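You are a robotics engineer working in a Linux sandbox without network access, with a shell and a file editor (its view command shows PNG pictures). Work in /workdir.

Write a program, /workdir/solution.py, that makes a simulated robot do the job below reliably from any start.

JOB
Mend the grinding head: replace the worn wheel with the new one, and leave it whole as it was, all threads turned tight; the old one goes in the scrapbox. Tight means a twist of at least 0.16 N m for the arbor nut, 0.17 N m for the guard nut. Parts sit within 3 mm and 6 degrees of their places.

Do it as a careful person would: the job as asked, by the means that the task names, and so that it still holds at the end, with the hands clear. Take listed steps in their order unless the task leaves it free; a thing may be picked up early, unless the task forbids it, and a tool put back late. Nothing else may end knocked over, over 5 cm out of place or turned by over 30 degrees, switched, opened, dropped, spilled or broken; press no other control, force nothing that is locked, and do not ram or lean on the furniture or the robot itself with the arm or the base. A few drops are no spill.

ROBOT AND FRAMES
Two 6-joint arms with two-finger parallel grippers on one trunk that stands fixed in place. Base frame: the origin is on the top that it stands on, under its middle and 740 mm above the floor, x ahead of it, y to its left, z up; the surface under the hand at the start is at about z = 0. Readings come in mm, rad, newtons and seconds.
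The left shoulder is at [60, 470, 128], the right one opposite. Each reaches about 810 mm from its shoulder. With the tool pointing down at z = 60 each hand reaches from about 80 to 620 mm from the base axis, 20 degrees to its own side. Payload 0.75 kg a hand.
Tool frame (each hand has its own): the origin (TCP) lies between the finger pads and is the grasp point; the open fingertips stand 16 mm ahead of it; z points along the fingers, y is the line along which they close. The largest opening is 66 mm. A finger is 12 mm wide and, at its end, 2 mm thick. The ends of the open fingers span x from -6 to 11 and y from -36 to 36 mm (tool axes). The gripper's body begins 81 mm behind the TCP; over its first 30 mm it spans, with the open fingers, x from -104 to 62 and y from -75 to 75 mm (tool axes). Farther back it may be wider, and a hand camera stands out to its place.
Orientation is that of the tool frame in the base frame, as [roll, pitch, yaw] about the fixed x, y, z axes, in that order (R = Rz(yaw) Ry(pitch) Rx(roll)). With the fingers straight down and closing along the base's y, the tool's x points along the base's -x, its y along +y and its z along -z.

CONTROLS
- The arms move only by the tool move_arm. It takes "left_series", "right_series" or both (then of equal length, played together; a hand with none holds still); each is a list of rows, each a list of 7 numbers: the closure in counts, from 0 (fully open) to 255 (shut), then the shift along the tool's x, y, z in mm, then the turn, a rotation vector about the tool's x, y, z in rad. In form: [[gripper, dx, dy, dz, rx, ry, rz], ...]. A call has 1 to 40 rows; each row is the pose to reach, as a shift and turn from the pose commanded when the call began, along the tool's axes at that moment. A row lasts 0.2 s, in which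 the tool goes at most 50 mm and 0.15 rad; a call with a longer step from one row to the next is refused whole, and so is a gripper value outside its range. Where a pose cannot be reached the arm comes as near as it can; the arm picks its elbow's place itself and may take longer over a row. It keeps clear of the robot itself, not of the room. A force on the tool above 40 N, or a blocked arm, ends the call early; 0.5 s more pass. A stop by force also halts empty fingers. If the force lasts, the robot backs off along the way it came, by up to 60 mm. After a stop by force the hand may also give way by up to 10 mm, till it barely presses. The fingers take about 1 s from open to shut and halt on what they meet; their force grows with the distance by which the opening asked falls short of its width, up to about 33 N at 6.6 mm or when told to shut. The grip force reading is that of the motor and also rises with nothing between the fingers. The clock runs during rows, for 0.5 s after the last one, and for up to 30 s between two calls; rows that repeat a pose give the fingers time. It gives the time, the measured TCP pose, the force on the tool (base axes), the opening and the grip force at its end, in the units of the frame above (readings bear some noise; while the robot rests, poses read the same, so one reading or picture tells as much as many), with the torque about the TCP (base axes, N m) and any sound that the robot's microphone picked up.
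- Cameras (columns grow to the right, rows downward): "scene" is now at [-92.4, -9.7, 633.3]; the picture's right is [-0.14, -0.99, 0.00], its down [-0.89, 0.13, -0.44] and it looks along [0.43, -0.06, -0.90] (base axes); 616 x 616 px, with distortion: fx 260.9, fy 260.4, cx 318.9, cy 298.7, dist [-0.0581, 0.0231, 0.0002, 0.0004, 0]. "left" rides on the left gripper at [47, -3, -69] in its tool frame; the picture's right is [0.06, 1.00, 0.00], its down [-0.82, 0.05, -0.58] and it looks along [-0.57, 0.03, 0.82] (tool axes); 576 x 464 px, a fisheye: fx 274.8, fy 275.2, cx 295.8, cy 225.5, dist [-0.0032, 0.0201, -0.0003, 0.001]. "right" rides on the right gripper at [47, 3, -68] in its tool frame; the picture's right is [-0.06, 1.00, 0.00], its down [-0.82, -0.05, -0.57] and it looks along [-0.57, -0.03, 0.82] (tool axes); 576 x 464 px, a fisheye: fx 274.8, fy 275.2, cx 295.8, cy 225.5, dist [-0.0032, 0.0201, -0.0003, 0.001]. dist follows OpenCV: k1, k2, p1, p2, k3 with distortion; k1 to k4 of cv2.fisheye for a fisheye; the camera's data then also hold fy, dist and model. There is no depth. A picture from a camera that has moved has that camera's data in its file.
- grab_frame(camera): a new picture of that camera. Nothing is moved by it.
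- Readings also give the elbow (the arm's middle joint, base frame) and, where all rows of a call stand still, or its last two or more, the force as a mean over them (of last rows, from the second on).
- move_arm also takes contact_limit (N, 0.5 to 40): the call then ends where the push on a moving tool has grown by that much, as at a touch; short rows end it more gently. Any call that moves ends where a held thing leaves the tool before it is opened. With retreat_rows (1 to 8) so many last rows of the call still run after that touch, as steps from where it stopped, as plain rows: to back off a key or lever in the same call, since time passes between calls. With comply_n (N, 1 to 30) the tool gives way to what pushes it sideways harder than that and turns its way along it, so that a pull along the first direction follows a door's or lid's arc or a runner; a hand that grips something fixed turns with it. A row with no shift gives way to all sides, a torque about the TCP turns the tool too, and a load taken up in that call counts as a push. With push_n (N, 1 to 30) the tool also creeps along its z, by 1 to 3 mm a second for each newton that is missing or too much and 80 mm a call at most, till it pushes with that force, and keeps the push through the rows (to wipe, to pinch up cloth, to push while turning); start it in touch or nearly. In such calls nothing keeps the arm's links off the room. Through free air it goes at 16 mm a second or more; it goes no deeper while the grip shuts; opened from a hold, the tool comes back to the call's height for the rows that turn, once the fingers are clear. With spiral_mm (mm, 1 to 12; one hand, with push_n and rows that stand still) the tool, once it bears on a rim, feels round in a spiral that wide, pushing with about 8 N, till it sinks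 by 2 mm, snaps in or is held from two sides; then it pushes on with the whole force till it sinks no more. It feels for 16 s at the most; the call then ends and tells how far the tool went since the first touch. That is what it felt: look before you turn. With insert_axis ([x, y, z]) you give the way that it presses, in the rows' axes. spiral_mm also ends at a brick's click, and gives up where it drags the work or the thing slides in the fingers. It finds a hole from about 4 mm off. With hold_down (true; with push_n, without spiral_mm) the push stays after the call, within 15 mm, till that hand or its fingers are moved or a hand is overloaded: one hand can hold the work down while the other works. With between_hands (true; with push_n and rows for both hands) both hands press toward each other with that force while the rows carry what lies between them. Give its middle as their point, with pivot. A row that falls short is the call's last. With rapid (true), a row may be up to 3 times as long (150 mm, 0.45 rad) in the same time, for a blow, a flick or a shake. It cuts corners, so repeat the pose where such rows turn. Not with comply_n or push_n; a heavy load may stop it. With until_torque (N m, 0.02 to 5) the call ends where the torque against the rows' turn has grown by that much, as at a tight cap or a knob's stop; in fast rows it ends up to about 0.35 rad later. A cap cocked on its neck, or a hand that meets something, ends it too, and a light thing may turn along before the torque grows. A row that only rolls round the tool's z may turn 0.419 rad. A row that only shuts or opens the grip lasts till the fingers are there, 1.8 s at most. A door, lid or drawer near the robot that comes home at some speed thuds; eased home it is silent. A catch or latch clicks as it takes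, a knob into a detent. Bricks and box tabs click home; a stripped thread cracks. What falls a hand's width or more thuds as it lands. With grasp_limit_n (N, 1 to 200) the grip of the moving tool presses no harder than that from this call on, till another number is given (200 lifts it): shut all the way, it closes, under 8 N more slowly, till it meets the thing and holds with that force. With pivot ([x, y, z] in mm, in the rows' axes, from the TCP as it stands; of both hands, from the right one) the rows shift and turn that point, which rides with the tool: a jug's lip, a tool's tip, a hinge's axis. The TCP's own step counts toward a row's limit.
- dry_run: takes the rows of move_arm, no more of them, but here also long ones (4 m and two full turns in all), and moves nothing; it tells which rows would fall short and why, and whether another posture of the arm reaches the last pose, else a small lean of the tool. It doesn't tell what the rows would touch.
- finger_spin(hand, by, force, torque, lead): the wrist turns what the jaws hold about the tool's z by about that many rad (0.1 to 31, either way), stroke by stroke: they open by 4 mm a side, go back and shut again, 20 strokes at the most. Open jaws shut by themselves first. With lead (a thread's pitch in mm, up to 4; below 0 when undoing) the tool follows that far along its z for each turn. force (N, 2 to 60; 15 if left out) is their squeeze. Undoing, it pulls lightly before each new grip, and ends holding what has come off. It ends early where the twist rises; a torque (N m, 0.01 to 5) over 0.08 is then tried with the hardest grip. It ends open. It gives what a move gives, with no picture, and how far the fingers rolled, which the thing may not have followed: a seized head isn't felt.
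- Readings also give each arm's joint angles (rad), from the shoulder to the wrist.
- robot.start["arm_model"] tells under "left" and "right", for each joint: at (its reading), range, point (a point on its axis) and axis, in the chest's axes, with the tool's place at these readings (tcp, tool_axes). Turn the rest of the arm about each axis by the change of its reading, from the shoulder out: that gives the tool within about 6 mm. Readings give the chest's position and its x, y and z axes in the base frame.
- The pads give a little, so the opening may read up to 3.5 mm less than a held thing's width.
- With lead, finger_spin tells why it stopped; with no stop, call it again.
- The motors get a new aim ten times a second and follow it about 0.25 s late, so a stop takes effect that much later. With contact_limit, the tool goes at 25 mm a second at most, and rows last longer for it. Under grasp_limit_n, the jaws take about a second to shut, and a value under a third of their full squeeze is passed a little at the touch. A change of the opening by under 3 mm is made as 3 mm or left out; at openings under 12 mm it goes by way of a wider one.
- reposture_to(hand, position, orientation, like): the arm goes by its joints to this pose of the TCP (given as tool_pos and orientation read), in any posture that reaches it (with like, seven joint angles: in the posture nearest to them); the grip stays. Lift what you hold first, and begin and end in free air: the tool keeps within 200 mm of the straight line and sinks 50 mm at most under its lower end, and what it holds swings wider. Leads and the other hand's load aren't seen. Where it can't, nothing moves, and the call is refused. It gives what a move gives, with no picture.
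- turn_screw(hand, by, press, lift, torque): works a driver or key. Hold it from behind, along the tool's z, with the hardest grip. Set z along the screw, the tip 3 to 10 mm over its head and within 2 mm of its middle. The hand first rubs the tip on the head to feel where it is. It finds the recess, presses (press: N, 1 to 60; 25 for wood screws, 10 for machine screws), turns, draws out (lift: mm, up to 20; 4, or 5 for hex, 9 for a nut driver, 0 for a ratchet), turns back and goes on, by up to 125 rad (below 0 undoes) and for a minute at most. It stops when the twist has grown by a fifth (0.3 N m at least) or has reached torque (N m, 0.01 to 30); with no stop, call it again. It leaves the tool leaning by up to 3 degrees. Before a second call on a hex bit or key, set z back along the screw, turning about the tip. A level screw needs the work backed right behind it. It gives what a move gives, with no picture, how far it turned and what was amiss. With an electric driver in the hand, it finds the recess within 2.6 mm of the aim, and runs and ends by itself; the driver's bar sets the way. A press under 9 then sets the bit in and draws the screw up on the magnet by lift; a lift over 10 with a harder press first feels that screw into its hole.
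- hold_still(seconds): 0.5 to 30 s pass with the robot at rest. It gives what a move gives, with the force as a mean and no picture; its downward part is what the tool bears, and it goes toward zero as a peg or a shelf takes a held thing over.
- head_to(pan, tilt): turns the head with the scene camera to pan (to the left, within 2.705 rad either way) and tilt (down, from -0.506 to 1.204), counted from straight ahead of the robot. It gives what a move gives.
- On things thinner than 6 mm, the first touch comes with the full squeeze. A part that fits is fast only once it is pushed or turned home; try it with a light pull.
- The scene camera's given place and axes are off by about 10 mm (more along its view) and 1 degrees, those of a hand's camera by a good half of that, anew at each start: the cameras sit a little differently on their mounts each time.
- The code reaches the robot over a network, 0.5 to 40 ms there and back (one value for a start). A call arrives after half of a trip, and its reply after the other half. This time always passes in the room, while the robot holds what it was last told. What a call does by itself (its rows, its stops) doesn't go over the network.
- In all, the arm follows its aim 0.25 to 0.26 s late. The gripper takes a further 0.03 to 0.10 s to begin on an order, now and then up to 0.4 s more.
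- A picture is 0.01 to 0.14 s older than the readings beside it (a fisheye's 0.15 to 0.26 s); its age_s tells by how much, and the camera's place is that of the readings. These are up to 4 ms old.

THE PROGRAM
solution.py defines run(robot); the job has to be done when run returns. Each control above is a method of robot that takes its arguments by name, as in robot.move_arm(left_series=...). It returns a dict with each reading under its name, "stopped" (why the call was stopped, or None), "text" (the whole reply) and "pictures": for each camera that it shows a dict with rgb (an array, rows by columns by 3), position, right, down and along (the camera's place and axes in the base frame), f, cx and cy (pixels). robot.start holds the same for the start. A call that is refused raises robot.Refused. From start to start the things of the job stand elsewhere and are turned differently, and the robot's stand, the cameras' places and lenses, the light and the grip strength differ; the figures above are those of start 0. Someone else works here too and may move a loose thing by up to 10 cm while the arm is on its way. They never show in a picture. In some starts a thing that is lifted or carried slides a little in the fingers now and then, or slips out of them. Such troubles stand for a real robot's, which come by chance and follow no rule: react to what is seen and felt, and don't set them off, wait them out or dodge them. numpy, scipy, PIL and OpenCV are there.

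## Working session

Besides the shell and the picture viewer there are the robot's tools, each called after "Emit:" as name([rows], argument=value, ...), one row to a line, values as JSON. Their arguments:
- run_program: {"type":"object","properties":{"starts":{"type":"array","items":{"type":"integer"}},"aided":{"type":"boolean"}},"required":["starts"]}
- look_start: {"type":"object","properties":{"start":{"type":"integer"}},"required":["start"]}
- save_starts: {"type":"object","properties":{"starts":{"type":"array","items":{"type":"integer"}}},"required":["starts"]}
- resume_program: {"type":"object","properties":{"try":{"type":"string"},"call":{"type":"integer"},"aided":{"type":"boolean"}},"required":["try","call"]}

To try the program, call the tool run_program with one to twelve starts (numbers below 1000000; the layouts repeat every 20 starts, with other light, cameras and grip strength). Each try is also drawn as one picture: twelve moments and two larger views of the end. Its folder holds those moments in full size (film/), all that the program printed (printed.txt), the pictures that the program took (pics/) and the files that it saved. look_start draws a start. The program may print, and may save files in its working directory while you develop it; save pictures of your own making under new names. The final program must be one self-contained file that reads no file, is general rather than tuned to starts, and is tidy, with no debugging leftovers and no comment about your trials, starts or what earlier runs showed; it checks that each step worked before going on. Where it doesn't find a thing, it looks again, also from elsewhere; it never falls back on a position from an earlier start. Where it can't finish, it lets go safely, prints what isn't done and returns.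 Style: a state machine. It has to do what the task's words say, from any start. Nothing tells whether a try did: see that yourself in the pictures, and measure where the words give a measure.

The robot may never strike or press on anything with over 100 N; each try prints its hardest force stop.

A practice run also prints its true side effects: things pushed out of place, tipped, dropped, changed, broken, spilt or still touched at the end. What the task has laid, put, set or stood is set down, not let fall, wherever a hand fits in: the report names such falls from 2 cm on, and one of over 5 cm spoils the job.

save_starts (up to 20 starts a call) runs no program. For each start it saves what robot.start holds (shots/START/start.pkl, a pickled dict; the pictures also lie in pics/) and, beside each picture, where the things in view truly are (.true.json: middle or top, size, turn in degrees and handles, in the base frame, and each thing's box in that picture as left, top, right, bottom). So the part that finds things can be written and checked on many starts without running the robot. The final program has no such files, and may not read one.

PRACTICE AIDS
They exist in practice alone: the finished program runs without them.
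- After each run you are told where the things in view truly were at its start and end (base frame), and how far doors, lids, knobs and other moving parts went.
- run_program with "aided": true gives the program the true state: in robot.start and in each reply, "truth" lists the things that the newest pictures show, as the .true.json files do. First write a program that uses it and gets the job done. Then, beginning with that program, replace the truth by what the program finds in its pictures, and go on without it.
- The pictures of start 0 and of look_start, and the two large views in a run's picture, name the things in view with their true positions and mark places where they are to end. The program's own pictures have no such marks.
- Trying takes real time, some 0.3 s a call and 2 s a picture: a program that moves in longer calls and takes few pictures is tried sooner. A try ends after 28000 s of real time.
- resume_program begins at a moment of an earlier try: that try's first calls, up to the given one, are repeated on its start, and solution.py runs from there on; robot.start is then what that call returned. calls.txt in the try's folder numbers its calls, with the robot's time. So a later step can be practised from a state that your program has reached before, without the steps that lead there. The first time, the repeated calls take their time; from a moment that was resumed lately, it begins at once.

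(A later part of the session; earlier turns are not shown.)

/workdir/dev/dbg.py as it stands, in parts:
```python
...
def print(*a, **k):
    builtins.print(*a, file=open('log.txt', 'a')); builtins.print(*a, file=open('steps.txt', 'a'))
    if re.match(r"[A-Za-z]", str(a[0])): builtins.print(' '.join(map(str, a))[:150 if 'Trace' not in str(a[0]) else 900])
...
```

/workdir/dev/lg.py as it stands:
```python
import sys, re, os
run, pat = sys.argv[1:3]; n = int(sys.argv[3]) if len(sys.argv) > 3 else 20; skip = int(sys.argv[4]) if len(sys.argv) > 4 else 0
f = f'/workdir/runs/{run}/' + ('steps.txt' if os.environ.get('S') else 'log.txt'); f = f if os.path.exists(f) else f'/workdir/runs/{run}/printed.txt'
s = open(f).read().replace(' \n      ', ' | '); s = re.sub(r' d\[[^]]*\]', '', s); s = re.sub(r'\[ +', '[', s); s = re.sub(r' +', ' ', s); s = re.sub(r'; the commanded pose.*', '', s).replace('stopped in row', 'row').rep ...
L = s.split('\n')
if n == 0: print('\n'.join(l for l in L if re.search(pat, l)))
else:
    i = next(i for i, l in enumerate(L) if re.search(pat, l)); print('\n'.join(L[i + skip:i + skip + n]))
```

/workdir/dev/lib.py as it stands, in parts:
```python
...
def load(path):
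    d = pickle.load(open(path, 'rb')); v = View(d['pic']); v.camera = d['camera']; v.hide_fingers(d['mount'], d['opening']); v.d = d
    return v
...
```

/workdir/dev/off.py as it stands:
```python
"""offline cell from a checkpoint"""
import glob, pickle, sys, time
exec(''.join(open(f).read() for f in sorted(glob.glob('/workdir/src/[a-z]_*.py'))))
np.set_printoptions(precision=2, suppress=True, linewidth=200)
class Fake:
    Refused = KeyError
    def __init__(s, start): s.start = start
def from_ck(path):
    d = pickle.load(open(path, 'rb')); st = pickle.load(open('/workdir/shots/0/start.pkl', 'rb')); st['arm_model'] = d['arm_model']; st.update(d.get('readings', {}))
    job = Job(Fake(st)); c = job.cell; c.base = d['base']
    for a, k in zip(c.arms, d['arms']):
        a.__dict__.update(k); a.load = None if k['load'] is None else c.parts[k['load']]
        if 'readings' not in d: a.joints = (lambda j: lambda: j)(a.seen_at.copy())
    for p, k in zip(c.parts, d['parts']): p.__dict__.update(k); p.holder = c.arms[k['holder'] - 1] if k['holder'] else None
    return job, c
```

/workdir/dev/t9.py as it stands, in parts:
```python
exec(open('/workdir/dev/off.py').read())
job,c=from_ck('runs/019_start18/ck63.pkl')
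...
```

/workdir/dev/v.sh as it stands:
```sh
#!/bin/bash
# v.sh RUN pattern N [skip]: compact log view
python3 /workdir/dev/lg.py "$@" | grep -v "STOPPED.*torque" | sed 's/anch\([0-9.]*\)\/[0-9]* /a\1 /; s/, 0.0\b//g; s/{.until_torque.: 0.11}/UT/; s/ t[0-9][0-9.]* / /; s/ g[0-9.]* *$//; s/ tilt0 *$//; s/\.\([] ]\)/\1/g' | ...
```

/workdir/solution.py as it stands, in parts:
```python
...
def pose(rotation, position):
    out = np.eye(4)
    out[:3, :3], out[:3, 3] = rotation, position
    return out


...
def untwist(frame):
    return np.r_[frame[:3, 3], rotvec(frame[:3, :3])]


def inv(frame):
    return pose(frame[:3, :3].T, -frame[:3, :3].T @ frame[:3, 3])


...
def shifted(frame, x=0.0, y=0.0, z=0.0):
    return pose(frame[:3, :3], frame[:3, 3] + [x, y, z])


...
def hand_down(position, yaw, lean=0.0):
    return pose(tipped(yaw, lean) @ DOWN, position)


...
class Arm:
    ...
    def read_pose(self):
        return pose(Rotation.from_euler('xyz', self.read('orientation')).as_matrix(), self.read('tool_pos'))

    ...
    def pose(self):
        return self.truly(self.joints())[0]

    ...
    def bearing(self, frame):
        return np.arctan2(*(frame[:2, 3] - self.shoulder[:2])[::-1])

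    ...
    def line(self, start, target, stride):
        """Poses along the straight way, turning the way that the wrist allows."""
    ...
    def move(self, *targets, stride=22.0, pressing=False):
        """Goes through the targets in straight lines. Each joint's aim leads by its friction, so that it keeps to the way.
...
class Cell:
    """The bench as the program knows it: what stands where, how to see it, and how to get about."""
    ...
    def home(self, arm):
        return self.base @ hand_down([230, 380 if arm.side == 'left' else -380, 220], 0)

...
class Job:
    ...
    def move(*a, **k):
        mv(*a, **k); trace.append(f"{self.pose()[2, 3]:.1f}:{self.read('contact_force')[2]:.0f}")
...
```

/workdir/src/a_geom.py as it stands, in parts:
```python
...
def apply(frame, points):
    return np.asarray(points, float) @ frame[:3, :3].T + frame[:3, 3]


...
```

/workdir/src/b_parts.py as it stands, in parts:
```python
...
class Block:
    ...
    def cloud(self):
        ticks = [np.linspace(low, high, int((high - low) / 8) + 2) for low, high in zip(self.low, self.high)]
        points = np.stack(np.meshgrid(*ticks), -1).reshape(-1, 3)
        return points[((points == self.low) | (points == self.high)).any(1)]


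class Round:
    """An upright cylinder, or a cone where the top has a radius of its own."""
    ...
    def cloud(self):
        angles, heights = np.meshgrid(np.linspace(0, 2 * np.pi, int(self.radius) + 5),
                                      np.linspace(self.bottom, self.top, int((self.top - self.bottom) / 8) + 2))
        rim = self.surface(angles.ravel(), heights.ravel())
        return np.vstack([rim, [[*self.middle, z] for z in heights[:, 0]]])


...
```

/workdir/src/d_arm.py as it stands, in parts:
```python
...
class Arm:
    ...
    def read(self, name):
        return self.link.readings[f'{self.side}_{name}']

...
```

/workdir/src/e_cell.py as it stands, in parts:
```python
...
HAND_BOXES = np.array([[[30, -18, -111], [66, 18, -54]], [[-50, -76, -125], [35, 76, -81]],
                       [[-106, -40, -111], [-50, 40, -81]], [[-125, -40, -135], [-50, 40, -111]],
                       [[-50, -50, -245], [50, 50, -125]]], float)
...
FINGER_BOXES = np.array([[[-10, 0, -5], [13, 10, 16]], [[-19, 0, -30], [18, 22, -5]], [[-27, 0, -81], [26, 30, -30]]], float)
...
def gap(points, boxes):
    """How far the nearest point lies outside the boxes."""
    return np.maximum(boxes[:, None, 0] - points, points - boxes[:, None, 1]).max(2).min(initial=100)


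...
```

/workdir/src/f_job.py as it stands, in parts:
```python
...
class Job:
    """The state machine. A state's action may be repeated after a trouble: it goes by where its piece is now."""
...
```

Emit:
run_program(starts=[0,1,3,4,5,7,11,15], aided=true)

```text
start 0: the program ran to its end; ended at 742 s after 161 calls; force stops 0; side effects: none; picture: runs/021_start0/film.png
truly, at the start (base frame, mm): wheel guard middle [255.0, 65.0, 90.0], turned -90.0 degrees; new wheel middle [133.0, -8.0, 10.0], turned 102.0 degrees; guard nut middle [255.0, 139.0, 118.0], turned -90.0 degrees; guard nut middle [255.0, -9.0, 118.0], turned -90.0 degrees; worn wheel middle [255.0, 65.0, 55.0], turned -90.0 degrees; scrapbox top [221.0, -203.0, 4.0], turned -104.0 degrees; guard rest middle [341.0, 315.0, 42.0], turned -90.0 degrees; guard board middle [305.0, 315.0, 9.0], turned -90.0 degrees; scrapbox middle [221.0, -203.0, 18.0], turned -104.0 degrees; wheel change leaflet middle [560.0, 46.0, 133.0], turned -91.0 degrees
truly, at the end (base frame, mm): wheel guard middle [255.0, 65.0, 90.0], turned -90.0 degrees; new wheel middle [133.0, -8.0, 10.0], turned 102.0 degrees; outer flange middle [255.0, 65.0, 70.0], turned -90.0 degrees; guard nut middle [257.0, 182.0, 9.0], turned -86.0 degrees; guard nut middle [255.0, -9.0, 118.0], turned -90.0 degrees; worn wheel middle [255.0, 65.0, 55.0], turned -90.0 degrees; scrapbox top [221.0, -203.0, 4.0], turned -104.0 degrees; guard rest middle [341.0, 315.0, 42.0], turned -90.0 degrees; guard board middle [305.0, 315.0, 9.0], turned -90.0 degrees; scrapbox middle [221.0, -203.0, 18.0], turned -104.0 degrees
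DROP left guard nut at [  1.5 116.  135.6] c49
left guard nut off: the left guard nut is nowhere in view
Examined True [  2.2 117.3  11.1] h0 t-0 true-est[-0.2 -0.3  0.8] tilt0
left guard nut off: no hand can get at the left guard nut
left guard nut off: the left guard nut is nowhere in view
left guard nut off: the left guard nut is nowhere in view
left guard nut off: the left guard nut is nowhere in view
Examined True [  2.5 117.   11.1] h0 t-0 true-est[-0.5 -0.   0.8] tilt0
left guard nut off: no hand can get at the left guard nut
Not done: left guard nut off, right guard nut off, guard off, arbor nut off, flange off, worn wheel in the scrapbox, new wheel on, flange on, arbor nu
END c161 real1175

start 1: the program ran to its end; ended at 194 s after 69 calls; force stops 0; side effects: none; picture: runs/021_start1/film.png
truly, at the start (base frame, mm): wheel guard middle [255.0, 65.0, 90.0], turned -90.0 degrees; new wheel middle [145.0, -85.0, 10.0], turned -84.0 degrees; guard nut middle [255.0, 139.0, 118.0], turned -90.0 degrees; guard nut middle [255.0, -9.0, 118.0], turned -90.0 degrees; worn wheel middle [255.0, 65.0, 55.0], turned -90.0 degrees; scrapbox top [181.0, -243.0, 4.0], turned -78.0 degrees; guard rest middle [341.0, 315.0, 42.0], turned -90.0 degrees; guard board middle [305.0, 315.0, 9.0], turned -90.0 degrees; scrapbox middle [181.0, -243.0, 18.0], turned -78.0 degrees; wheel change leaflet middle [567.0, -19.0, 133.0], turned -89.0 degrees
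truly, at the end (base frame, mm): wheel guard middle [255.0, 65.0, 90.0], turned -90.0 degrees; new wheel middle [145.0, -85.0, 10.0], turned -84.0 degrees; guard nut middle [155.0, 181.0, 9.0], turned -110.0 degrees; guard nut middle [255.0, -9.0, 118.0], turned -90.0 degrees; worn wheel middle [255.0, 65.0, 55.0], turned -90.0 degrees; scrapbox top [181.0, -243.0, 4.0], turned -78.0 degrees; guard board middle [305.0, 315.0, 9.0], turned -90.0 degrees; guard rest middle [341.0, 315.0, 42.0], turned -90.0 degrees; scrapbox middle [181.0, -243.0, 18.0], turned -78.0 degrees
DROP left guard nut at [-98.6 117.  136.7] c54
Examined True [-101.   116.2   11.1] h-0 t-0 true-est[ 1.  -0.2  0.8] tilt0
Traceback (most recent call last):
  File "solution.py", line 1797, in run
    try: job.run(state)
         ~~~~~~~^^^^^^^
  File "solution.py", line 1285, in run
    action(piece) if piece else action()
    ~~~~~~^^^^^^^
  File "solution.py", line 1794, in act
    return action(*a)
  File "solution.py", line 1322, in set_aside
    self.park(self.take(piece), [])
              ~~~~~~~~~^^^^^^^
  File "solution.py", line 1825, in take
    arm = _take(self, piece, *goals)
  File "solution.py", line 1387, in take
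    self.pick(piece, *self.choose_grasp(piece, list(dict.fromkeys(direct + starters + cell.arms))))
    ~~~~~~~~~^^^^^^^^^^^^^^^^^^^^^^^^^^^^^^^^^^^^^^^^^^^^^^^^^^^^^^^^^^^^^^^^^^^^^^^^^^^^^^^^^^^^^^
  File "solution.py", line 1426, in pick
    if not cell.look(arm, piece) and not piece.seated:
           ~~~~~~~~~^^^^^^^^^^^^
  File "solution.py", line 1125, in look
    fits = [si
END c69 real305

start 3: the program ran to its end; ended at 894 s after 198 calls; force stops 0; side effects: none; picture: runs/021_start3/film.png
truly, at the start (base frame, mm): wheel guard middle [255.0, 65.0, 90.0], turned -90.0 degrees; new wheel middle [233.0, -215.0, 10.0], turned -67.0 degrees; guard nut middle [255.0, 139.0, 118.0], turned -90.0 degrees; guard nut middle [255.0, -9.0, 118.0], turned -90.0 degrees; worn wheel middle [255.0, 65.0, 55.0], turned -90.0 degrees; scrapbox top [390.0, -175.0, 4.0], turned -87.0 degrees; guard rest middle [341.0, 315.0, 42.0], turned -90.0 degrees; scrapbox middle [390.0, -175.0, 18.0], turned -87.0 degrees; guard board middle [305.0, 315.0, 9.0], turned -90.0 degrees; wheel change leaflet middle [593.0, -3.0, 133.0], turned -91.0 degrees
truly, at the end (base frame, mm): wheel guard middle [255.0, 65.0, 90.0], turned -90.0 degrees; new wheel middle [233.0, -215.0, 10.0], turned -67.0 degrees; outer flange middle [255.0, 65.0, 70.0], turned -90.0 degrees; arbor nut middle [255.0, 65.0, 84.0], turned -90.0 degrees; guard nut middle [257.0, 111.0, 119.0], turned -104.0 degrees; guard nut middle [255.0, -9.0, 118.0], turned -90.0 degrees; worn wheel middle [255.0, 65.0, 55.0], turned -90.0 degrees; scrapbox top [390.0, -175.0, 4.0], turned -87.0 degrees; guard rest middle [341.0, 315.0, 42.0], turned -90.0 degrees; guard board middle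 [305.0, 315.0, 9.0], turned -90.0 degrees; scrapbox middle [390.0, -175.0, 18.0], turned -87.0 degrees
DROP left guard nut at [  2.   45.7 133.9] c61
left guard nut off: the left guard nut is nowhere in view
left guard nut off: the left guard nut is nowhere in view
left guard nut off: the left guard nut is nowhere in view
left guard nut off: the left guard nut is nowhere in view
left guard nut off: the left guard nut is nowhere in view
left guard nut off: the left guard nut is nowhere in view
Not done: left guard nut off, right guard nut off, guard off, arbor nut off, flange off, worn wheel in the scrapbox, new wheel on, flange on, arbor nu
END c198 real1346

start 4: the program ran to its end; ended at 421 s after 178 calls; force stops 0; side effects: none; picture: runs/021_start4/film.png
truly, at the start (base frame, mm): wheel guard middle [255.0, 65.0, 90.0], turned -90.0 degrees; new wheel middle [396.0, -104.0, 10.0], turned 94.0 degrees; guard nut middle [255.0, 139.0, 118.0], turned -90.0 degrees; guard nut middle [255.0, -9.0, 118.0], turned -90.0 degrees; worn wheel middle [255.0, 65.0, 55.0], turned -90.0 degrees; scrapbox top [272.0, -162.0, 4.0], turned -6.0 degrees; scrapbox middle [272.0, -162.0, 18.0], turned -6.0 degrees; guard rest middle [341.0, 315.0, 42.0], turned -90.0 degrees; guard board middle [305.0, 315.0, 9.0], turned -90.0 degrees; wheel change leaflet middle [585.0, 1.0, 133.0], turned -92.0 degrees
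truly, at the end (base frame, mm): wheel guard middle [255.0, 65.0, 90.0], turned -90.0 degrees; new wheel middle [396.0, -104.0, 10.0], turned 94.0 degrees; outer flange middle [255.0, 65.0, 70.0], turned -90.0 degrees; guard nut middle [264.0, 275.0, 19.0], turned 59.0 degrees; guard nut middle [255.0, -9.0, 118.0], turned -90.0 degrees; worn wheel middle [255.0, 65.0, 55.0], turned -90.0 degrees; scrapbox top [272.0, -162.0, 4.0], turned -6.0 degrees; guard board middle [305.0, 315.0, 9.0], turned -90.0 degrees; guard rest middle [341.0, 315.0, 42.0], turned -90.0 degrees; scrapbox middle [272.0, -162.0, 18.0], turned -6.0 degrees; wheel change leaflet middle [585.0, 1.0, 133.0], turned -92.0 degrees
DROP left guard nut at [-57.1 143.9 135. ] c56
Examined True [-89.8 142.1  12.9] h-179 t89 true-est[ 0.8 -0.2 -0.8] tilt90
Examined True [-108.3  150.9   11.1] h-0 t-0 true-est[ 0.3 -0.9  0.9] tilt0
GOT left guard nut in 62 true-est[ 0.3 -0.3  0.7] tilt0
DROP left guard nut at [ -5.4 184.1 133.4] c120
Examined True [  9.6 194.7  21.1] h-0 t-0 true-est[ 0.4 -0.7  0.9] tilt0
left guard nut off: the left guard nut slipped out of the fingers
Examined True [  9.2 201.9  21.1] h-0 t-0 true-est[0.8 0.1 0.8] tilt0
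END c178 real607

start 5: the program ran to its end; ended at 1010 s after 226 calls; force stops 0; side effects: guard nut on the floor; picture: runs/021_start5/film.png
truly, at the start (base frame, mm): wheel guard middle [255.0, -35.0, 90.0], turned -90.0 degrees; new wheel middle [164.0, -45.0, 10.0], turned 168.0 degrees; guard nut middle [255.0, 39.0, 118.0], turned -90.0 degrees; guard nut middle [255.0, -109.0, 118.0], turned -90.0 degrees; worn wheel middle [255.0, -35.0, 55.0], turned -90.0 degrees; scrapbox top [192.0, -233.0, 4.0], turned 71.0 degrees; guard rest middle [341.0, 215.0, 42.0], turned -90.0 degrees; scrapbox middle [192.0, -233.0, 18.0], turned 71.0 degrees; guard board middle [305.0, 215.0, 9.0], turned -90.0 degrees; wheel change leaflet middle [601.0, -125.0, 133.0], turned -84.0 degrees
truly, at the end (base frame, mm): wheel guard middle [255.0, -35.0, 90.0], turned -90.0 degrees; new wheel middle [90.0, -19.0, 10.0], turned 165.0 degrees; outer flange middle [255.0, -35.0, 70.0], turned -90.0 degrees; arbor nut middle [255.0, -35.0, 84.0], turned -90.0 degrees; guard nut middle [255.0, -109.0, 118.0], turned -90.0 degrees; worn wheel middle [255.0, -35.0, 55.0], turned -90.0 degrees; scrapbox top [192.0, -233.0, 4.0], turned 71.0 degrees; scrapbox middle [192.0, -233.0, 18.0], turned 71.0 degrees; guard rest middle [341.0, 215.0, 42.0], turned -90.0 degrees; guard board middle [305.0, 215.0, 9.0], turned -90.0 degrees
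DROP left guard nut at [ 16.8 160.1 133. ] c52
Examined True [ -2.7 161.7  21.1] h0 t-0 true-est[-0.3 -0.7  0.8] tilt0
GOT left guard nut in 20 true-est[-0.8  0.1  0.7] tilt0
DROP left guard nut at [-65.7  62.7 133. ] c74
Examined False [-82.7  -2.4  12.3] h32 t90 true-est[ 85.2 -70.1 105.7] tilt0
left guard nut off: the left guard nut is nowhere in view
left guard nut off: the left guard nut is nowhere in view
Examined False [ 104.5 -123.3    5. ] h-126 t180 true-est[-104.5   49.3  110. ] tilt0
left guard nut off: the left guard nut is nowhere in view
left guard nut off: the left guard nut is nowhere in view
left guard nut off: the left guard nut is nowhere in view
left guard nut off: the left guard nut is nowhere in view
Not done: left guard nut off, right guard nut off, guard off, arbor nut off, flange off, worn wheel in the scrapbox, new wheel on, flange on, arbor nu
END c226 real1442

start 7: the program ran to its end; ended at 261 s after 101 calls; force stops 0; side effects: none; picture: runs/021_start7/film.png
truly, at the start (base frame, mm): wheel guard middle [255.0, 65.0, 90.0], turned -90.0 degrees; new wheel middle [351.0, -86.0, 10.0], turned -91.0 degrees; guard nut middle [255.0, 139.0, 118.0], turned -90.0 degrees; guard nut middle [255.0, -9.0, 118.0], turned -90.0 degrees; worn wheel middle [255.0, 65.0, 55.0], turned -90.0 degrees; scrapbox top [199.0, -155.0, 4.0], turned -125.0 degrees; guard rest middle [341.0, 315.0, 42.0], turned -90.0 degrees; scrapbox middle [199.0, -155.0, 18.0], turned -125.0 degrees; guard board middle [305.0, 315.0, 9.0], turned -90.0 degrees; wheel change leaflet middle [537.0, -57.0, 133.0], turned -83.0 degrees
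truly, at the end (base frame, mm): wheel guard middle [255.0, 65.0, 90.0], turned -90.0 degrees; new wheel middle [351.0, -86.0, 10.0], turned -91.0 degrees; outer flange middle [255.0, 65.0, 70.0], turned -90.0 degrees; arbor nut middle [255.0, 65.0, 84.0], turned -90.0 degrees; guard nut middle [145.0, 88.0, 12.0], turned -14.0 degrees; guard nut middle [255.0, -9.0, 118.0], turned -90.0 degrees; worn wheel middle [255.0, 65.0, 55.0], turned -90.0 degrees; scrapbox top [199.0, -155.0, 4.0], turned -125.0 degrees; scrapbox middle [199.0, -155.0, 18.0], turned -125.0 degrees; guard board middle [305.0, 315.0, 9.0], turned -90.0 degrees; guard rest middle [341.0, 315.0, 42.0], turned -90.0 degrees; wheel change leaflet middle [537.0, -57.0, 133.0], turned -83.0 degrees
DROP left guard nut at [-46.4  46.2 136.9] c57
Examined True [-108.8  -59.2    5.3] h-59 t180 true-est[0.8 0.2 0.8] tilt180
left guard nut off: the left hand finds no free way
left guard nut off: the left hand finds no free way
left guard nut off: the left hand finds no free way
left guard nut off: the left hand finds no free way
left guard nut off: the left hand finds no free way
left guard nut off: the left hand finds no free way
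the left hand finds no free way
Not done: left guard nut off, right guard nut off, guard off, arbor nut off, flange off, worn wheel in the scrapbox, new wheel on, flange on, arbor nu
END c101 real415

start 11: the program ran to its end; ended at 431 s after 172 calls; force stops 0; side effects: none; picture: runs/021_start11/film.png
truly, at the start (base frame, mm): wheel guard middle [255.0, 15.0, 90.0], turned -90.0 degrees; new wheel middle [257.0, -162.0, 10.0], turned -136.0 degrees; guard nut middle [255.0, 89.0, 118.0], turned -90.0 degrees; guard nut middle [255.0, -59.0, 118.0], turned -90.0 degrees; worn wheel middle [255.0, 15.0, 55.0], turned -90.0 degrees; scrapbox top [258.0, -303.0, 4.0], turned -74.0 degrees; wheel change leaflet middle [504.0, -93.0, 133.0], turned -105.0 degrees; guard rest middle [341.0, 265.0, 42.0], turned -90.0 degrees; scrapbox middle [258.0, -303.0, 18.0], turned -74.0 degrees; guard board middle [305.0, 265.0, 9.0], turned -90.0 degrees
truly, at the end (base frame, mm): wheel guard middle [255.0, 15.0, 90.0], turned -90.0 degrees; new wheel middle [257.0, -162.0, 10.0], turned -136.0 degrees; outer flange middle [255.0, 15.0, 70.0], turned -90.0 degrees; arbor nut middle [255.0, 15.0, 84.0], turned -90.0 degrees; guard nut middle [141.0, 54.0, 9.0], turned 2.0 degrees; guard nut middle [255.0, -59.0, 118.0], turned -90.0 degrees; worn wheel middle [255.0, 15.0, 55.0], turned -90.0 degrees; scrapbox top [258.0, -303.0, 4.0], turned -74.0 degrees; scrapbox middle [258.0, -303.0, 18.0], turned -74.0 degrees; guard board middle [305.0, 265.0, 9.0], turned -90.0 degrees; guard rest middle [341.0, 265.0, 42.0], turned -90.0 degrees; wheel change leaflet middle [504.0, -93.0, 133.0], turned -105.0 degrees
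DROP left guard nut at [-73.1  15.7 135.1] c52
Examined True [-112.8   15.7    4.8] h-124 t180
Examined True [-97.3  36.   11.7] h-21 t89 true-est[ 0.  -0.1  0.3] tilt90
Examined True [-99.   35.4  13.8] h-22 t51 true-est[ 1.1 -0.2  0. ] tilt52
Examined True [-114.7   38.7   11.1] h-0 t-0 true-est[0.7 0.3 0.9] tilt0
Traceback (most recent call last):
  File "solution.py", line 1797, in run
    try: job.run(state)
         ~~~~~~~^^^^^^^
  File "solution.py", line 1285, in run
    action(piece) if piece else action()
    ~~~~~~^^^^^^^
  File "solution.py", line 1794, in act
    return action(*a)
  File "solution.py", line 1322, in set_aside
    self.park(self.take(piece), [])
              ~~~~~~~~~^^^^^^^
  File "solution.py", line 1825, in take
    arm = _take(self, piece, *goals)
  File "solution.py", line 1387, in take
    self.pick(piece, *self.choose_grasp(piece, list(dict.fromkeys(direct + starters + cell.arms))))
    ~~~~~~~~~^^^^^^^^^^^^^^^^^^^^^^^^^^^^^^^^^^^^^^^^^^^^^^^^^^^^^^^^^^^^^^^^^^^^^^^^^^^^^^^^^^^^^^
  File "solution.py", line 1426, in pick
    if not cell.look(arm, piece) and not piece.seated:
           ~~~~~~~~~^^^^^^^^^^^^
  File "solution.py", line 1125, in look
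    fits = [si
END c172 real646

start 15: the program ran to its end; ended at 476 s after 205 calls; force stops 0; side effects: none; picture: runs/021_start15/film.png
truly, at the start (base frame, mm): wheel guard middle [205.0, 15.0, 90.0], turned -90.0 degrees; new wheel middle [290.0, -139.0, 10.0], turned -13.0 degrees; guard nut middle [205.0, 89.0, 118.0], turned -90.0 degrees; guard nut middle [205.0, -59.0, 118.0], turned -90.0 degrees; worn wheel middle [205.0, 15.0, 55.0], turned -90.0 degrees; scrapbox top [216.0, -280.0, 4.0], turned -69.0 degrees; guard rest middle [291.0, 265.0, 42.0], turned -90.0 degrees; scrapbox middle [216.0, -280.0, 18.0], turned -69.0 degrees; wheel change leaflet middle [536.0, -67.0, 133.0], turned -83.0 degrees; guard board middle [255.0, 265.0, 9.0], turned -90.0 degrees
truly, at the end (base frame, mm): 
DROP left guard nut at [-71.3   0.6 135.2] c57
Examined True [-165.    59.2    5.4] h-133 t180
left guard nut off: the fingers did not close on the left guard nut
Examined True [-164.    57.6    5.1] h-74 t180 true-est[-0.   0.4  0.9] tilt180
left guard nut off: the fingers did not close on the left guard nut
Examined True [-164.    57.6    4.8] h-98 t180 true-est[-0.   0.4  1.2] tilt180
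left guard nut off: the fingers did not close on the left guard nut
Examined True [-164.    57.6    5.1] h-48 t180 true-est[-0.   0.4  1. ] tilt180
left guard nut off: the fingers did not close on the left guard nut
Examined True [-164.1   57.2    5.2] h-54 t180 true-est[0.1 0.8 0.9] tilt180
left guard nut off: the fingers did not close on the left guard nut
Examined True [-164.1   57.2    4.9] h-63 t180 true-est[0.1 0.8 1.1] tilt180
left guard nut off: the fingers did not close on the left guard nut
Not done: left guard nut off, right guard nut off, guard off, arbor nut off, flange off, worn wheel in the scrapbox, new wheel on, flange on, arbor nu
END c205 real724
```

```bash
cd /workdir; W=170 dev/v.sh 021_start7 'DROP' 16; echo; W=170 dev/v.sh 021_start15 'DROP' 9;  S=1 W=170 dev/v.sh 021_start15 'grasp left' 14 ; python3 - <<'E'
import pickle,glob
for f in sorted(glob.glob('/workdir/runs/021_start5/v*.pkl'))[:40]:
    d=pickle.load(open(f,'rb')); print(f[-8:-4],[t['centre'][:2] for t in d['truth'] if t['name']=='new wheel'],d['tool'][:3,3].round(),end='; ')
E
```

```text
DROP left guard nut at [-46.4 46.2 136.9] c57
 look7 c59 L[-46.4 45.7 174.8] yaw0 tilt0.1 F[1.7, -2.5, 0.9] o65.8 a0.78 | legunu 101/122 [-108.4 -59.4 16.7] h11 te[0.4 0.4 0.5] tilt180 
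 look8 c61 L[-157.3 -60.9 75.2] yaw-0 tilt0.2 F[-0.5, -1.0, 1.6] o65.8 a0.71 | legunu 95/109 [-108.2 -59.3 15.4] h13 te[0.2 0.3 1.8] tilt180 
 look9 c64 R[-4.8 -110.5 172.5] yaw-3 tilt3.5 F[3.1, 6.1, 0.6] o66.1 a0.80 
 look10 c66 R[-1.4 -80.3 178.4] yaw52 tilt0.6 F[-2.7, -6.2, -2.2] o66.1 a0.87 
 look11 c68 R[-91.6 -107 74.4] yaw109 tilt0.3 F[0.9, -0.5, 2.1] o66.1 a0.74 | legunu 92/108 [-108.6 -59.2 15.7] h109 te[0.6 0.2 1.4] tilt180 
 look12 c70 R[-125.4 -85 38.6] yaw58 tilt0.2 F[0.4, 0.7, 2.2] o66.1 a0.58 | legunu 86/109 [-108.8 -59.2 16.4] h-59 te[0.8 0.2 0.8] tilt180 
Examined True [-108.8 -59.2 5.3] h-59 te[0.8 0.2 0.8] tilt180
 grasp left h-60 lean-30 w-0.3 o40.4
 look13 c74 L[-119 -39.3 53.1] yaw-60 tilt30.3 F[0.0, -0.8, 1.6] o40.9 a0.45 | legunu 91/109 [-108.6 -59.9 16.3] h123 te[0.6 0.9 0.8] tilt180 
 look14 c77 L[-115.1 -51 23.2] yaw-60 tilt29.8 F[0.2, 3.2, 1.1] o40.9 a0.43 | legunu 91/108 [-108.6 -59.5 16.9] h145 te[0.6 0.5 0.3] tilt180 
 look15 c81 L[-110.5 -56.5 55.7] yaw-60 tilt30.4 F[-0.6, 1.1, -3.7] o22.8 a0.48 | legunu 50/73 [-3 0 5.2] h-0 t-150 te[-0.2 1.1 0.4] tilt180 
 look16 c83 L[-111.7 15.4 57.8] yaw-100 tilt39.4 F[-0.7, 5.5, -0.9] o22.8 a0.68 | legunu 59/81 [-2.5 0 4.4] h-0 t-150 te[0.3 0.2 0] tilt110 
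 lower over -0.0 51.7:1 46.2:1 40.6:0 33.7:1 29.3:2 25.8:1 22.0:0 21.9:5 21.9:7 21.9:6 L[-112.2 17.6 21.9] yaw-100 tilt40.0 F[0.7, 1.9, 5.5] o22.8
left guard nut off: the left hand finds no free way
== left guard nut off c99 real410 cpu74

DROP left guard nut at [-71.3 0.6 135.2] c57
 look7 c59 L[-69.3 -0.9 177.3] yaw0 tilt0.1 F[-0.9, 5.1, -1.4] o65.2 a0.68 | legunu 90/107 [-164.3 59.9 16] h-170 
 look8 c61 L[-207.3 41.1 177.6] yaw2 tilt0.5 F[3.5, -6.8, 1.6] o65.8 a0.69 | legunu 100/119 [-164.6 59.1 16.1] h-41 
 look9 c63 L[-161.2 84.1 55.6] yaw-110 tilt2.3 F[-0.4, -1.2, 1.9] o65.2 a0.61 | legunu 93/107 [-165 58.6 15.9] h171 
 look10 c65 L[-183.8 86.5 40.5] yaw-58 tilt0.2 F[0.3, 1.1] o65.2 a0.43 | legunu 89/108 [-165 59.2 16.5] h-133 
Examined True [-165 59.2 5.4] h-133 t180
 grasp left h-40 lean-40 w-0.9 o40.4
 look11 c68 L[-189.3 81.7 42.3] yaw-40 tilt38.9 F[-0.7, 0.6, 0.7] o40.2 a0.66 | legunu 98/111 [-164.8 59.1 16.7] h-38 
 look12 c71 L[-180 70.8 30.3] yaw-40 tilt40.6 F[-0.3, 2.5, 0.4] o40.2 a0.62 | legunu 92/111 [-165.3 59.2 17.1] h-98 
 grasp left h-40 lean-40 w-0.9 o40.4
 c66 3r [99.0] -> L[-183.7 86.9 39.1] w-0.66 tilt0.2 F[0.0, -0.4, 1.3] M0.02 o40.2
 c67 13r [99.0, -2.85, -11.07, -8.6, -0.05, -0.72, -0.3] -> L[-189.2 81.3 43.8] w-0.98 tilt39.5 F[-0.7, 0.6, 0.7] M-0.06 o40.2
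 look11 c68 L[-189.3 81.7 42.3] yaw-40 tilt38.9 F[-0.7, 0.6, 0.7] o40.2 a0.66 | legunu 98/111 [-164.8 59.1 16.7] h-38 
 c69 2r [99.0, -13.28, -7.94, -11.46, 0.04, -0.03, -0.03] -> L[-189.1 78.9 47] w-0.98 tilt40.4 F[0.7, 1.3, -2.5] M-0.06 o40.2
 c70 6r [99.0, 8.79, 2.73, 37.73, -0.02, 0.01, 0.02] -> L[-180.1 70.7 30.2] w-0.95 tilt40.6 F[-0.3, 2.5, 0.4] M0.08 o40.2
 look12 c71 L[-180 70.8 30.3] yaw-40 tilt40.6 F[-0.3, 2.5, 0.4] o40.2 a0.62 | legunu 92/111 [-165.3 59.2 17.1] h-98 
 c72 4r [99.0, -0.04, 0.61, 15.51, 0.01, -0.0] -> L[-179.4 70.3 29.8] w-0.95 tilt40.6 F[0.8, 1.9, 1.7] M0.09 o40.2
 c73 4r [99.0, 0.21, 0.65, 14.6, 0.01, -0.0] -> L[-179.4 70.2 29.8] w-0.95 tilt40.6 F[-0.3, 2.7, 1.3] M0.04 o40.2
 c74 4r [99.0, 0.31, 0.66, 14.52, 0.01, -0.0] -> L[-179.4 70.1 29.7] w-0.95 tilt40.5 F[-0.2, 1.0, 1.4] M0.05 o40.2
 c75 4r [99.0, 0.24, 0.78, 14.4, 0.01, -0.0] -> L[-179.4 69.9 29.6] w-0.95 tilt40.6 F[0.4, 1.6, 1.0] M0.11 o40.2
 c76 4r [99.0, 0.21, 0.91, 14.27, 0.01, -0.0] -> L[-179.5 69.7 29.6] w-0.95 tilt40.6 F[0.8, 1.9, 1.1] M0.06 o40.2
 c77 4r [99.0, 0.22, 1.14, 14.25, 0.01] -> L[-179.5 69.7 29.6] w-0.95 tilt40.6 F[-0.5, 1.4, 2.0] M0.07 o40.2
 c78 4r [99.0, 0.26, 1.19, 14.24, 0.01] -> L[-179.5 69.7 29.7] w-0.95 tilt40.6 F[-0.3, 1.0, 1.5] M0.09 o40.2
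v001 [[164.0, -45.0]] [ -1.  86. 179.]; v002 [[164.0, -45.0]] [ -0.  79. 180.]; v003 [[164.0, -45.0]] [ -0.  74. 153.]; v004 [[164.0, -45.0]] [  1.  74. 133.]; v005 [[164.0, -45.0]] [ -0.  73. 150.]; v006 [[164.0, -45.0]] [ 17. 161. 177.]; v007 [[164.0, -45.0]] [-72. 164.  56.]; v008 [[164.0, -45.0]] [ 14. 208.  91.]; v009 [[164.0, -45.0]] [-19. 186.  57.]; v010 [[164.0, -45.0]] [100. 125.  88.]; v011 [[164.0, -45.0]] [ -0. 163.  66.]; v012 [[164.0, -45.0]] [ -2. 163.  35.]; v013 [[164.0, -45.0]] [ -3. 163.  62.]; v014 [[164.0, -45.0]] [-68.  62. 175.]; v015 [[164.0, -45.0]] [-62. 147. 175.]; v016 [[164.0, -45.0]] [  -4. -115.  175.]; v017 [[164.0, -45.0]] [ -1. -82. 172.]; v018 [[164.0, -45.0]] [-61. -43. 171.]; v019 [[164.0, -45.0]] [ 89. 144. 175.]; v020 [[164.0, -45.0]] [ 88. -41. 175.]; v021 [[164.0, -45.0]] [-62. 337. 175.]; v022 [[164.0, -45.0]] [ -58. -232.  174.]; v023 [[164.0, -45.0]] [-135.   -7.   81.]; v024 [[108.0, -25.0]] [-121.  -62.   46.]; v025 [[90.0, -19.0]] [-119.   55.   47.]; v026 [[90.0, -19.0]] [ 88. 338. 174.]; v027 [[90.0, -19.0]] [  91. -231.  174.]; v028 [[90.0, -19.0]] [-91.  -6. 171.]; v029 [[90.0, -19.0]] [-60. -39. 174.]; v030 [[90.0, -19.0]] [-59. 146. 172.]; v031 [[90.0, -19.0]] [ 90. -42. 179.]; v032 [[90.0, -19.0]] [ -60. -233.  176.]; v033 [[90.0, -19.0]] [ 90. 147. 173.]; v034 [[90.0, -19.0]] [  92. -231.  175.]; v035 [[90.0, -19.0]] [-60. 338. 176.]; v036 [[90.0, -19.0]] [ 89. 336. 173.]; v037 [[90.0, -19.0]] [-91.  -6. 173.]; v038 [[90.0, -19.0]] [-63. -43. 171.]; v039 [[90.0, -19.0]] [  75. -127.   36.]; v040 [[90.0, -19.0]] [ 113. -154.   36.]; 
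```

```bash
cd /workdir; cat src/*.py > solution.py; cat >> solution.py <<'E'

def run(robot):
    cell = Cell(robot); l, r = cell.arms
    l.move(hand_down([150, 200, 150], 0))
    def dry(arm, T):
        return robot.dry_run(**{arm.side + '_series': [[0, *untwist(inv(arm.read_pose()) @ T).tolist()]]})
    reply = dry(l, hand_down([33, 78, 17], -0.7, -0.7)); print({k: v for k, v in reply.items() if k != 'pictures'})
    print(dry(l, hand_down([150, 178, 17], -0.7, -0.7))['text'])
    for yaw in (0, -1.57, 3.1):
        for y in (0, 60, 120, 200):
            print(yaw, y, [(x, dry(l, hand_down([x, y, 19], yaw))['text'][:60]) for x in (40, 100)])
E
```

```text
(no output)
```

Emit:
run_program(starts=[15], aided=true)

```text
start 15: the program ran to its end; ended at 3 s after 27 calls; force stops 0; side effects: none; picture: runs/022_start15/film.png
truly, at the start (base frame, mm): wheel guard middle [205.0, 15.0, 90.0], turned -90.0 degrees; new wheel middle [290.0, -139.0, 10.0], turned -13.0 degrees; guard nut middle [205.0, 89.0, 118.0], turned -90.0 degrees; guard nut middle [205.0, -59.0, 118.0], turned -90.0 degrees; worn wheel middle [205.0, 15.0, 55.0], turned -90.0 degrees; scrapbox top [216.0, -280.0, 4.0], turned -69.0 degrees; guard rest middle [291.0, 265.0, 42.0], turned -90.0 degrees; scrapbox middle [216.0, -280.0, 18.0], turned -69.0 degrees; wheel change leaflet middle [536.0, -67.0, 133.0], turned -83.0 degrees; guard board middle [255.0, 265.0, 9.0], turned -90.0 degrees
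truly, at the end (base frame, mm): wheel guard middle [205.0, 15.0, 90.0], turned -90.0 degrees; new wheel middle [290.0, -139.0, 10.0], turned -13.0 degrees; guard nut middle [205.0, 89.0, 118.0], turned -90.0 degrees; guard nut middle [205.0, -59.0, 118.0], turned -90.0 degrees; worn wheel middle [205.0, 15.0, 55.0], turned -90.0 degrees; scrapbox top [216.0, -280.0, 4.0], turned -69.0 degrees; guard board middle [255.0, 265.0, 9.0], turned -90.0 degrees; guard rest middle [291.0, 265.0, 42.0], turned -90.0 degrees; scrapbox middle [216.0, -280.0, 18.0], turned -69.0 degrees; wheel change leaflet middle [536.0, -67.0, 133.0], turned -83.0 degrees
': -13.0, 'tilt': 0, 'foot_top_z': [0.0, 19.0]}, {'name': 'guard nut', 'centre': [205.0, 89.0, 118.0], 'size': [24.0, 24.0, 17.0], 'yaw': -90.0, 'tilt': 0, 'foot_top_z': [110.0, 127.0]}, {'name': 'guard nut', 'centre': [205.0, -59.0, 118.0], 'size': [24.0, 24.0, 17.0], 'yaw': -90.0, 'tilt': 0, 'foot_top_z': [110.0, 127.0]}, {'name': 'worn wheel', 'centre': [205.0, 15.0, 55.0], 'size': [56.0, 56.0, 19.0], 'yaw': -90.0, 'tilt': 0, 'foot_top_z': [45.0, 64.0]}, {'name': 'scrapbox', 'top': [216.0, -280.0, 4.0], 'size': [112.0, 112.0], 'yaw': -69.0}, {'name': 'guard board', 'centre': [255.0, 265.0, 9.0], 'size': [230.0, 220.0, 18.0], 'yaw': -90.0, 'tilt': 0, 'foot_top_z': [0.0, 18.0]}, {'name': 'guard rest', 'centre': [291.0, 265.0, 42.0], 'size': [132.0, 44.0, 64.0], 'yaw': -90.0, 'tilt': 0, 'foot_top_z': [10.0, 74.0]}, {'name': 'scrapbox', 'centre': [216.0, -280.0, 18.0], 'size': [120.0, 120.0, 35.0], 'yaw': -69.0, 'tilt': 0, 'foot_top_z': [0.0, 35.0]}, {'name': 'wheel change leaflet', 'centre': [536.0, -67.0, 133.0], 'size': [420.0, 193.0, 265.0], 'yaw': -83.0, 'tilt': 0, 'foot_top_z': [0.0, 265.0]}]}
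every row is in reach
0 0 [(40, 'left hand would fall short: row 1 (row 1: the arm would meet'), (100, 'every row is in reach')]
0 60 [(40, 'left hand would fall short: row 1 (row 1: the arm would meet'), (100, 'every row is in reach')]
0 120 [(40, 'every row is in reach'), (100, 'every row is in reach')]
0 200 [(40, 'every row is in reach'), (100, 'every row is in reach')]
-1.57 0 [(40, 'left hand would fall short: row 1 (row 1: the arm would meet'), (100, 'left hand would fall short: row 1 (row 1: the arm would meet')]
-1.57 60 [(40, 'left hand would fall short: row 1 (row 1: the arm would meet'), (100, 'every row is in reach')]
-1.57 120 [(40, 'every row is in reach'), (100, 'every row is in reach')]
-1.57 200 [(40, 'every row is in reach'), (100, 'every row is in reach')]
3.1 0 [(40, 'left hand would fall short: row 1 (row 1: joint 6 at its end'), (100, 'left hand would fall short: row 1 (row 1: joint 6 at its end')]
3.1 60 [(40, 'left hand would fall short: row 1 (row 1: joint 6 at its end'), (100, 'left hand would fall short: row 1 (row 1: joint 6 at its end')]
3.1 120 [(40, 'left hand would fall short: row 1 (row 1: joint 6 at its end'), (100, 'left hand would fall short: row 1 (row 1: joint 6 at its end')]
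3.1 200 [(40, 'left hand would fall short: row 1 (row 1: joint 6 at its end'), (100, 'left hand would fall short: row 1 (row 1: joint 6 at its end')]
```

```bash
cd /workdir; head -c 700 runs/022_start15/printed.txt; cat src/*.py > solution.py; cat >> solution.py <<'E'

import pickle
def run(robot):
    cell = Cell(robot); rng = np.random.default_rng(0); out = []
    for arm, side in zip(cell.arms, (1, -1)):
        arm.move(hand_down([170, side * 200, 200], 0))
        for k in range(260):
            T = hand_down([rng.uniform(20, 170), side * rng.uniform(-80, 160), rng.choice([19, 19, 60, 170])], 0)
            T = hand_down(T[:3, 3], arm.bearing(T) - rng.uniform(-2.5, 2.5), rng.choice([0, 0, -0.7, 0.7, -0.35, 0.35]))
            try:
                joints, rows = arm.joints(), []
                for F in arm.line(arm.pose(), shifted(T, z=200 - T[2, 3]), 60)[3::4] + [shifted(T, z=200 - T[2, 3]), T]: rows.append([0, *untwist(inv(arm.read_pose()) @ F).tolist()])
                out.append((arm.side, T, len(rows), robot.dry_run(**{arm.side + '_series': rows})['text']))
            except robot.Refused as e: out.append((arm.side, T, 0, str(e)))
        arm.move(cell.home(arm))
    pickle.dump(out, open('dry.pkl', 'wb'))
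E
```

```text
{'stopped': None, 'text': "left hand would fall short: row 1 (row 1: the arm would meet the robot's body; short by 23.0 mm and 0.105 rad; no clear posture reaches the last pose from here)", 'left hand would fall short': "row 1 (row 1: the arm would meet the robot's body; short by 23.0 mm and 0.105 rad; no clear posture reaches the last pose from here)", 'truth': [{'name': 'wheel guard', 'centre': [205.0, 15.0, 90.0], 'size': [180.0, 84.0, 90.0], 'yaw': -90.0, 'tilt': 0, 'foot_top_z': [45.0, 135.0]}, {'name': 'new wheel', 'centre': [290.0, -139.0, 10.0], 'size': [56.0, 56.0, 19.0], 'yaw': -13.0, 'tilt': 0, 'foot_top_z': [0.0, 19.0]}, {'name': 'guard nut', 'centre': [205.0, 89.0, 118.0], 'size
```

Emit:
run_program(starts=[15], aided=true)

```text
start 15: the program ran to its end; ended at 24 s after 524 calls; force stops 0; side effects: none; picture: runs/023_start15/film.png
truly, at the start (base frame, mm): wheel guard middle [205.0, 15.0, 90.0], turned -90.0 degrees; new wheel middle [290.0, -139.0, 10.0], turned -13.0 degrees; guard nut middle [205.0, 89.0, 118.0], turned -90.0 degrees; guard nut middle [205.0, -59.0, 118.0], turned -90.0 degrees; worn wheel middle [205.0, 15.0, 55.0], turned -90.0 degrees; scrapbox top [216.0, -280.0, 4.0], turned -69.0 degrees; guard rest middle [291.0, 265.0, 42.0], turned -90.0 degrees; scrapbox middle [216.0, -280.0, 18.0], turned -69.0 degrees; wheel change leaflet middle [536.0, -67.0, 133.0], turned -83.0 degrees; guard board middle [255.0, 265.0, 9.0], turned -90.0 degrees
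truly, at the end (base frame, mm): wheel guard middle [205.0, 15.0, 90.0], turned -90.0 degrees; new wheel middle [290.0, -139.0, 10.0], turned -13.0 degrees; guard nut middle [205.0, 89.0, 118.0], turned -90.0 degrees; guard nut middle [205.0, -59.0, 118.0], turned -90.0 degrees; worn wheel middle [205.0, 15.0, 55.0], turned -90.0 degrees; scrapbox top [216.0, -280.0, 4.0], turned -69.0 degrees; guard rest middle [291.0, 265.0, 42.0], turned -90.0 degrees; scrapbox middle [216.0, -280.0, 18.0], turned -69.0 degrees; guard board middle [255.0, 265.0, 9.0], turned -90.0 degrees
```

```bash
cd /workdir; cat > dev/t11.py <<'E'
exec(open('/workdir/dev/off.py').read())
import collections,re
D=pickle.load(open('runs/023_start15/dry.pkl','rb'))
print(collections.Counter(re.sub(r'[-\d.]+','',d[3])[:130] for d in D).most_common(8))
job=Job(Fake(pickle.load(open('shots/0/start.pkl','rb')))); c=job.cell
ok=[d for d in D if 'every row' in d[3]]; bad=[d for d in D if 'body' in d[3]]
print(len(ok),len(bad))
def rm(d,P): return min(c.room(shifted(d[1],z=z),66,P) for z in (np.linspace(0,200-d[1][2,3],4))+12)
for r,h,slope,x0 in ((40,110,0,0),(40,400,-.145,0),(30,400,-.145,0),(30,400,0,0),(40,400,0,0),(20,400,-.145,0),(50,200,0,0),(40,200,-.145,10),(40,400,-.145,15)):
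    P=Round('wood',r,0,h).cloud(); P[:,0]+=slope*P[:,2]+x0
    def room(d):
        out=[]
        for z in np.linspace(0,200-d[1][2,3],4):
            T=shifted(d[1],z=z); f=FINGER_BOXES+[0,33,0]
            out.append(gap(apply(inv(T),P),np.vstack([HAND_BOXES,f,np.sort(f*[1,-1,1],1)])))
        return min(out)
    a=np.array([room(d) for d in ok]); b=np.array([room(d) for d in bad])
    print(r,h,slope,x0,'ok',np.percentile(a,[0,2,5,10,25]).round(),'bad',np.percentile(b,[75,90,95,98,100]).round())
E
python3 dev/t11.py
```

```text
[('every row is in reach', 295), ("right hand would fall short: row  (row : the arm would meet the robot's body; short by  mm and  rad; no clear posture reaches the ", 30), ("left hand would fall short: row  (row : the arm would meet the robot's body; short by  mm and  rad; no clear posture reaches the l", 22), ('right hand would fall short: row , ,  (row : joint  at its end ( is at the shoulder); short by  mm and  rad; another posture of th', 20), ('left hand would fall short: row , ,  (row : joint  at its end ( is at the shoulder); short by  mm and  rad; another posture of the', 13), ("right hand would fall short: row , ,  (row : the arm would meet the robot's body; short by  mm and  rad; no clear posture reaches ", 12), ('right hand would fall short: row , , ,  (row : joint  at its end ( is at the shoulder); short by  mm and  rad; no clear posture re', 12), ('left hand would fall short: row ,  (row : joint  at its end ( is at the shoulder); short by  mm and  rad; another posture of the a', 11)]
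295 95
40 110 0 0 ok [-18. -12.  -9.  -4.  15.] bad [-8. 28. 42. 44. 44.]
40 400 -0.145 0 ok [-41. -22. -18. -12.   5.] bad [-14. -10.  -5.  -1.   8.]
30 400 -0.145 0 ok [-35. -21. -11.  -6.  13.] bad [-12.  -3.   4.   6.  13.]
30 400 0 0 ok [-48. -32. -21. -14.  -0.] bad [-15.  -9.  -3.   3.  11.]
40 400 0 0 ok [-48. -40. -27. -17.  -8.] bad [-16. -14. -11.  -3.   5.]
20 400 -0.145 0 ok [-28. -16.  -5.   1.  21.] bad [-7.  5. 11. 15. 20.]
50 200 0 0 ok [-50. -26. -19. -15.  -8.] bad [-15. -10.  -5.   1.   3.]
40 200 -0.145 10 ok [-42. -16. -13.  -9.   3.] bad [-14.  -9.  -4.   6.  23.]
40 400 -0.145 15 ok [-49. -29. -21. -14.  -4.] bad [-16. -14. -12.  -5.   3.]
```

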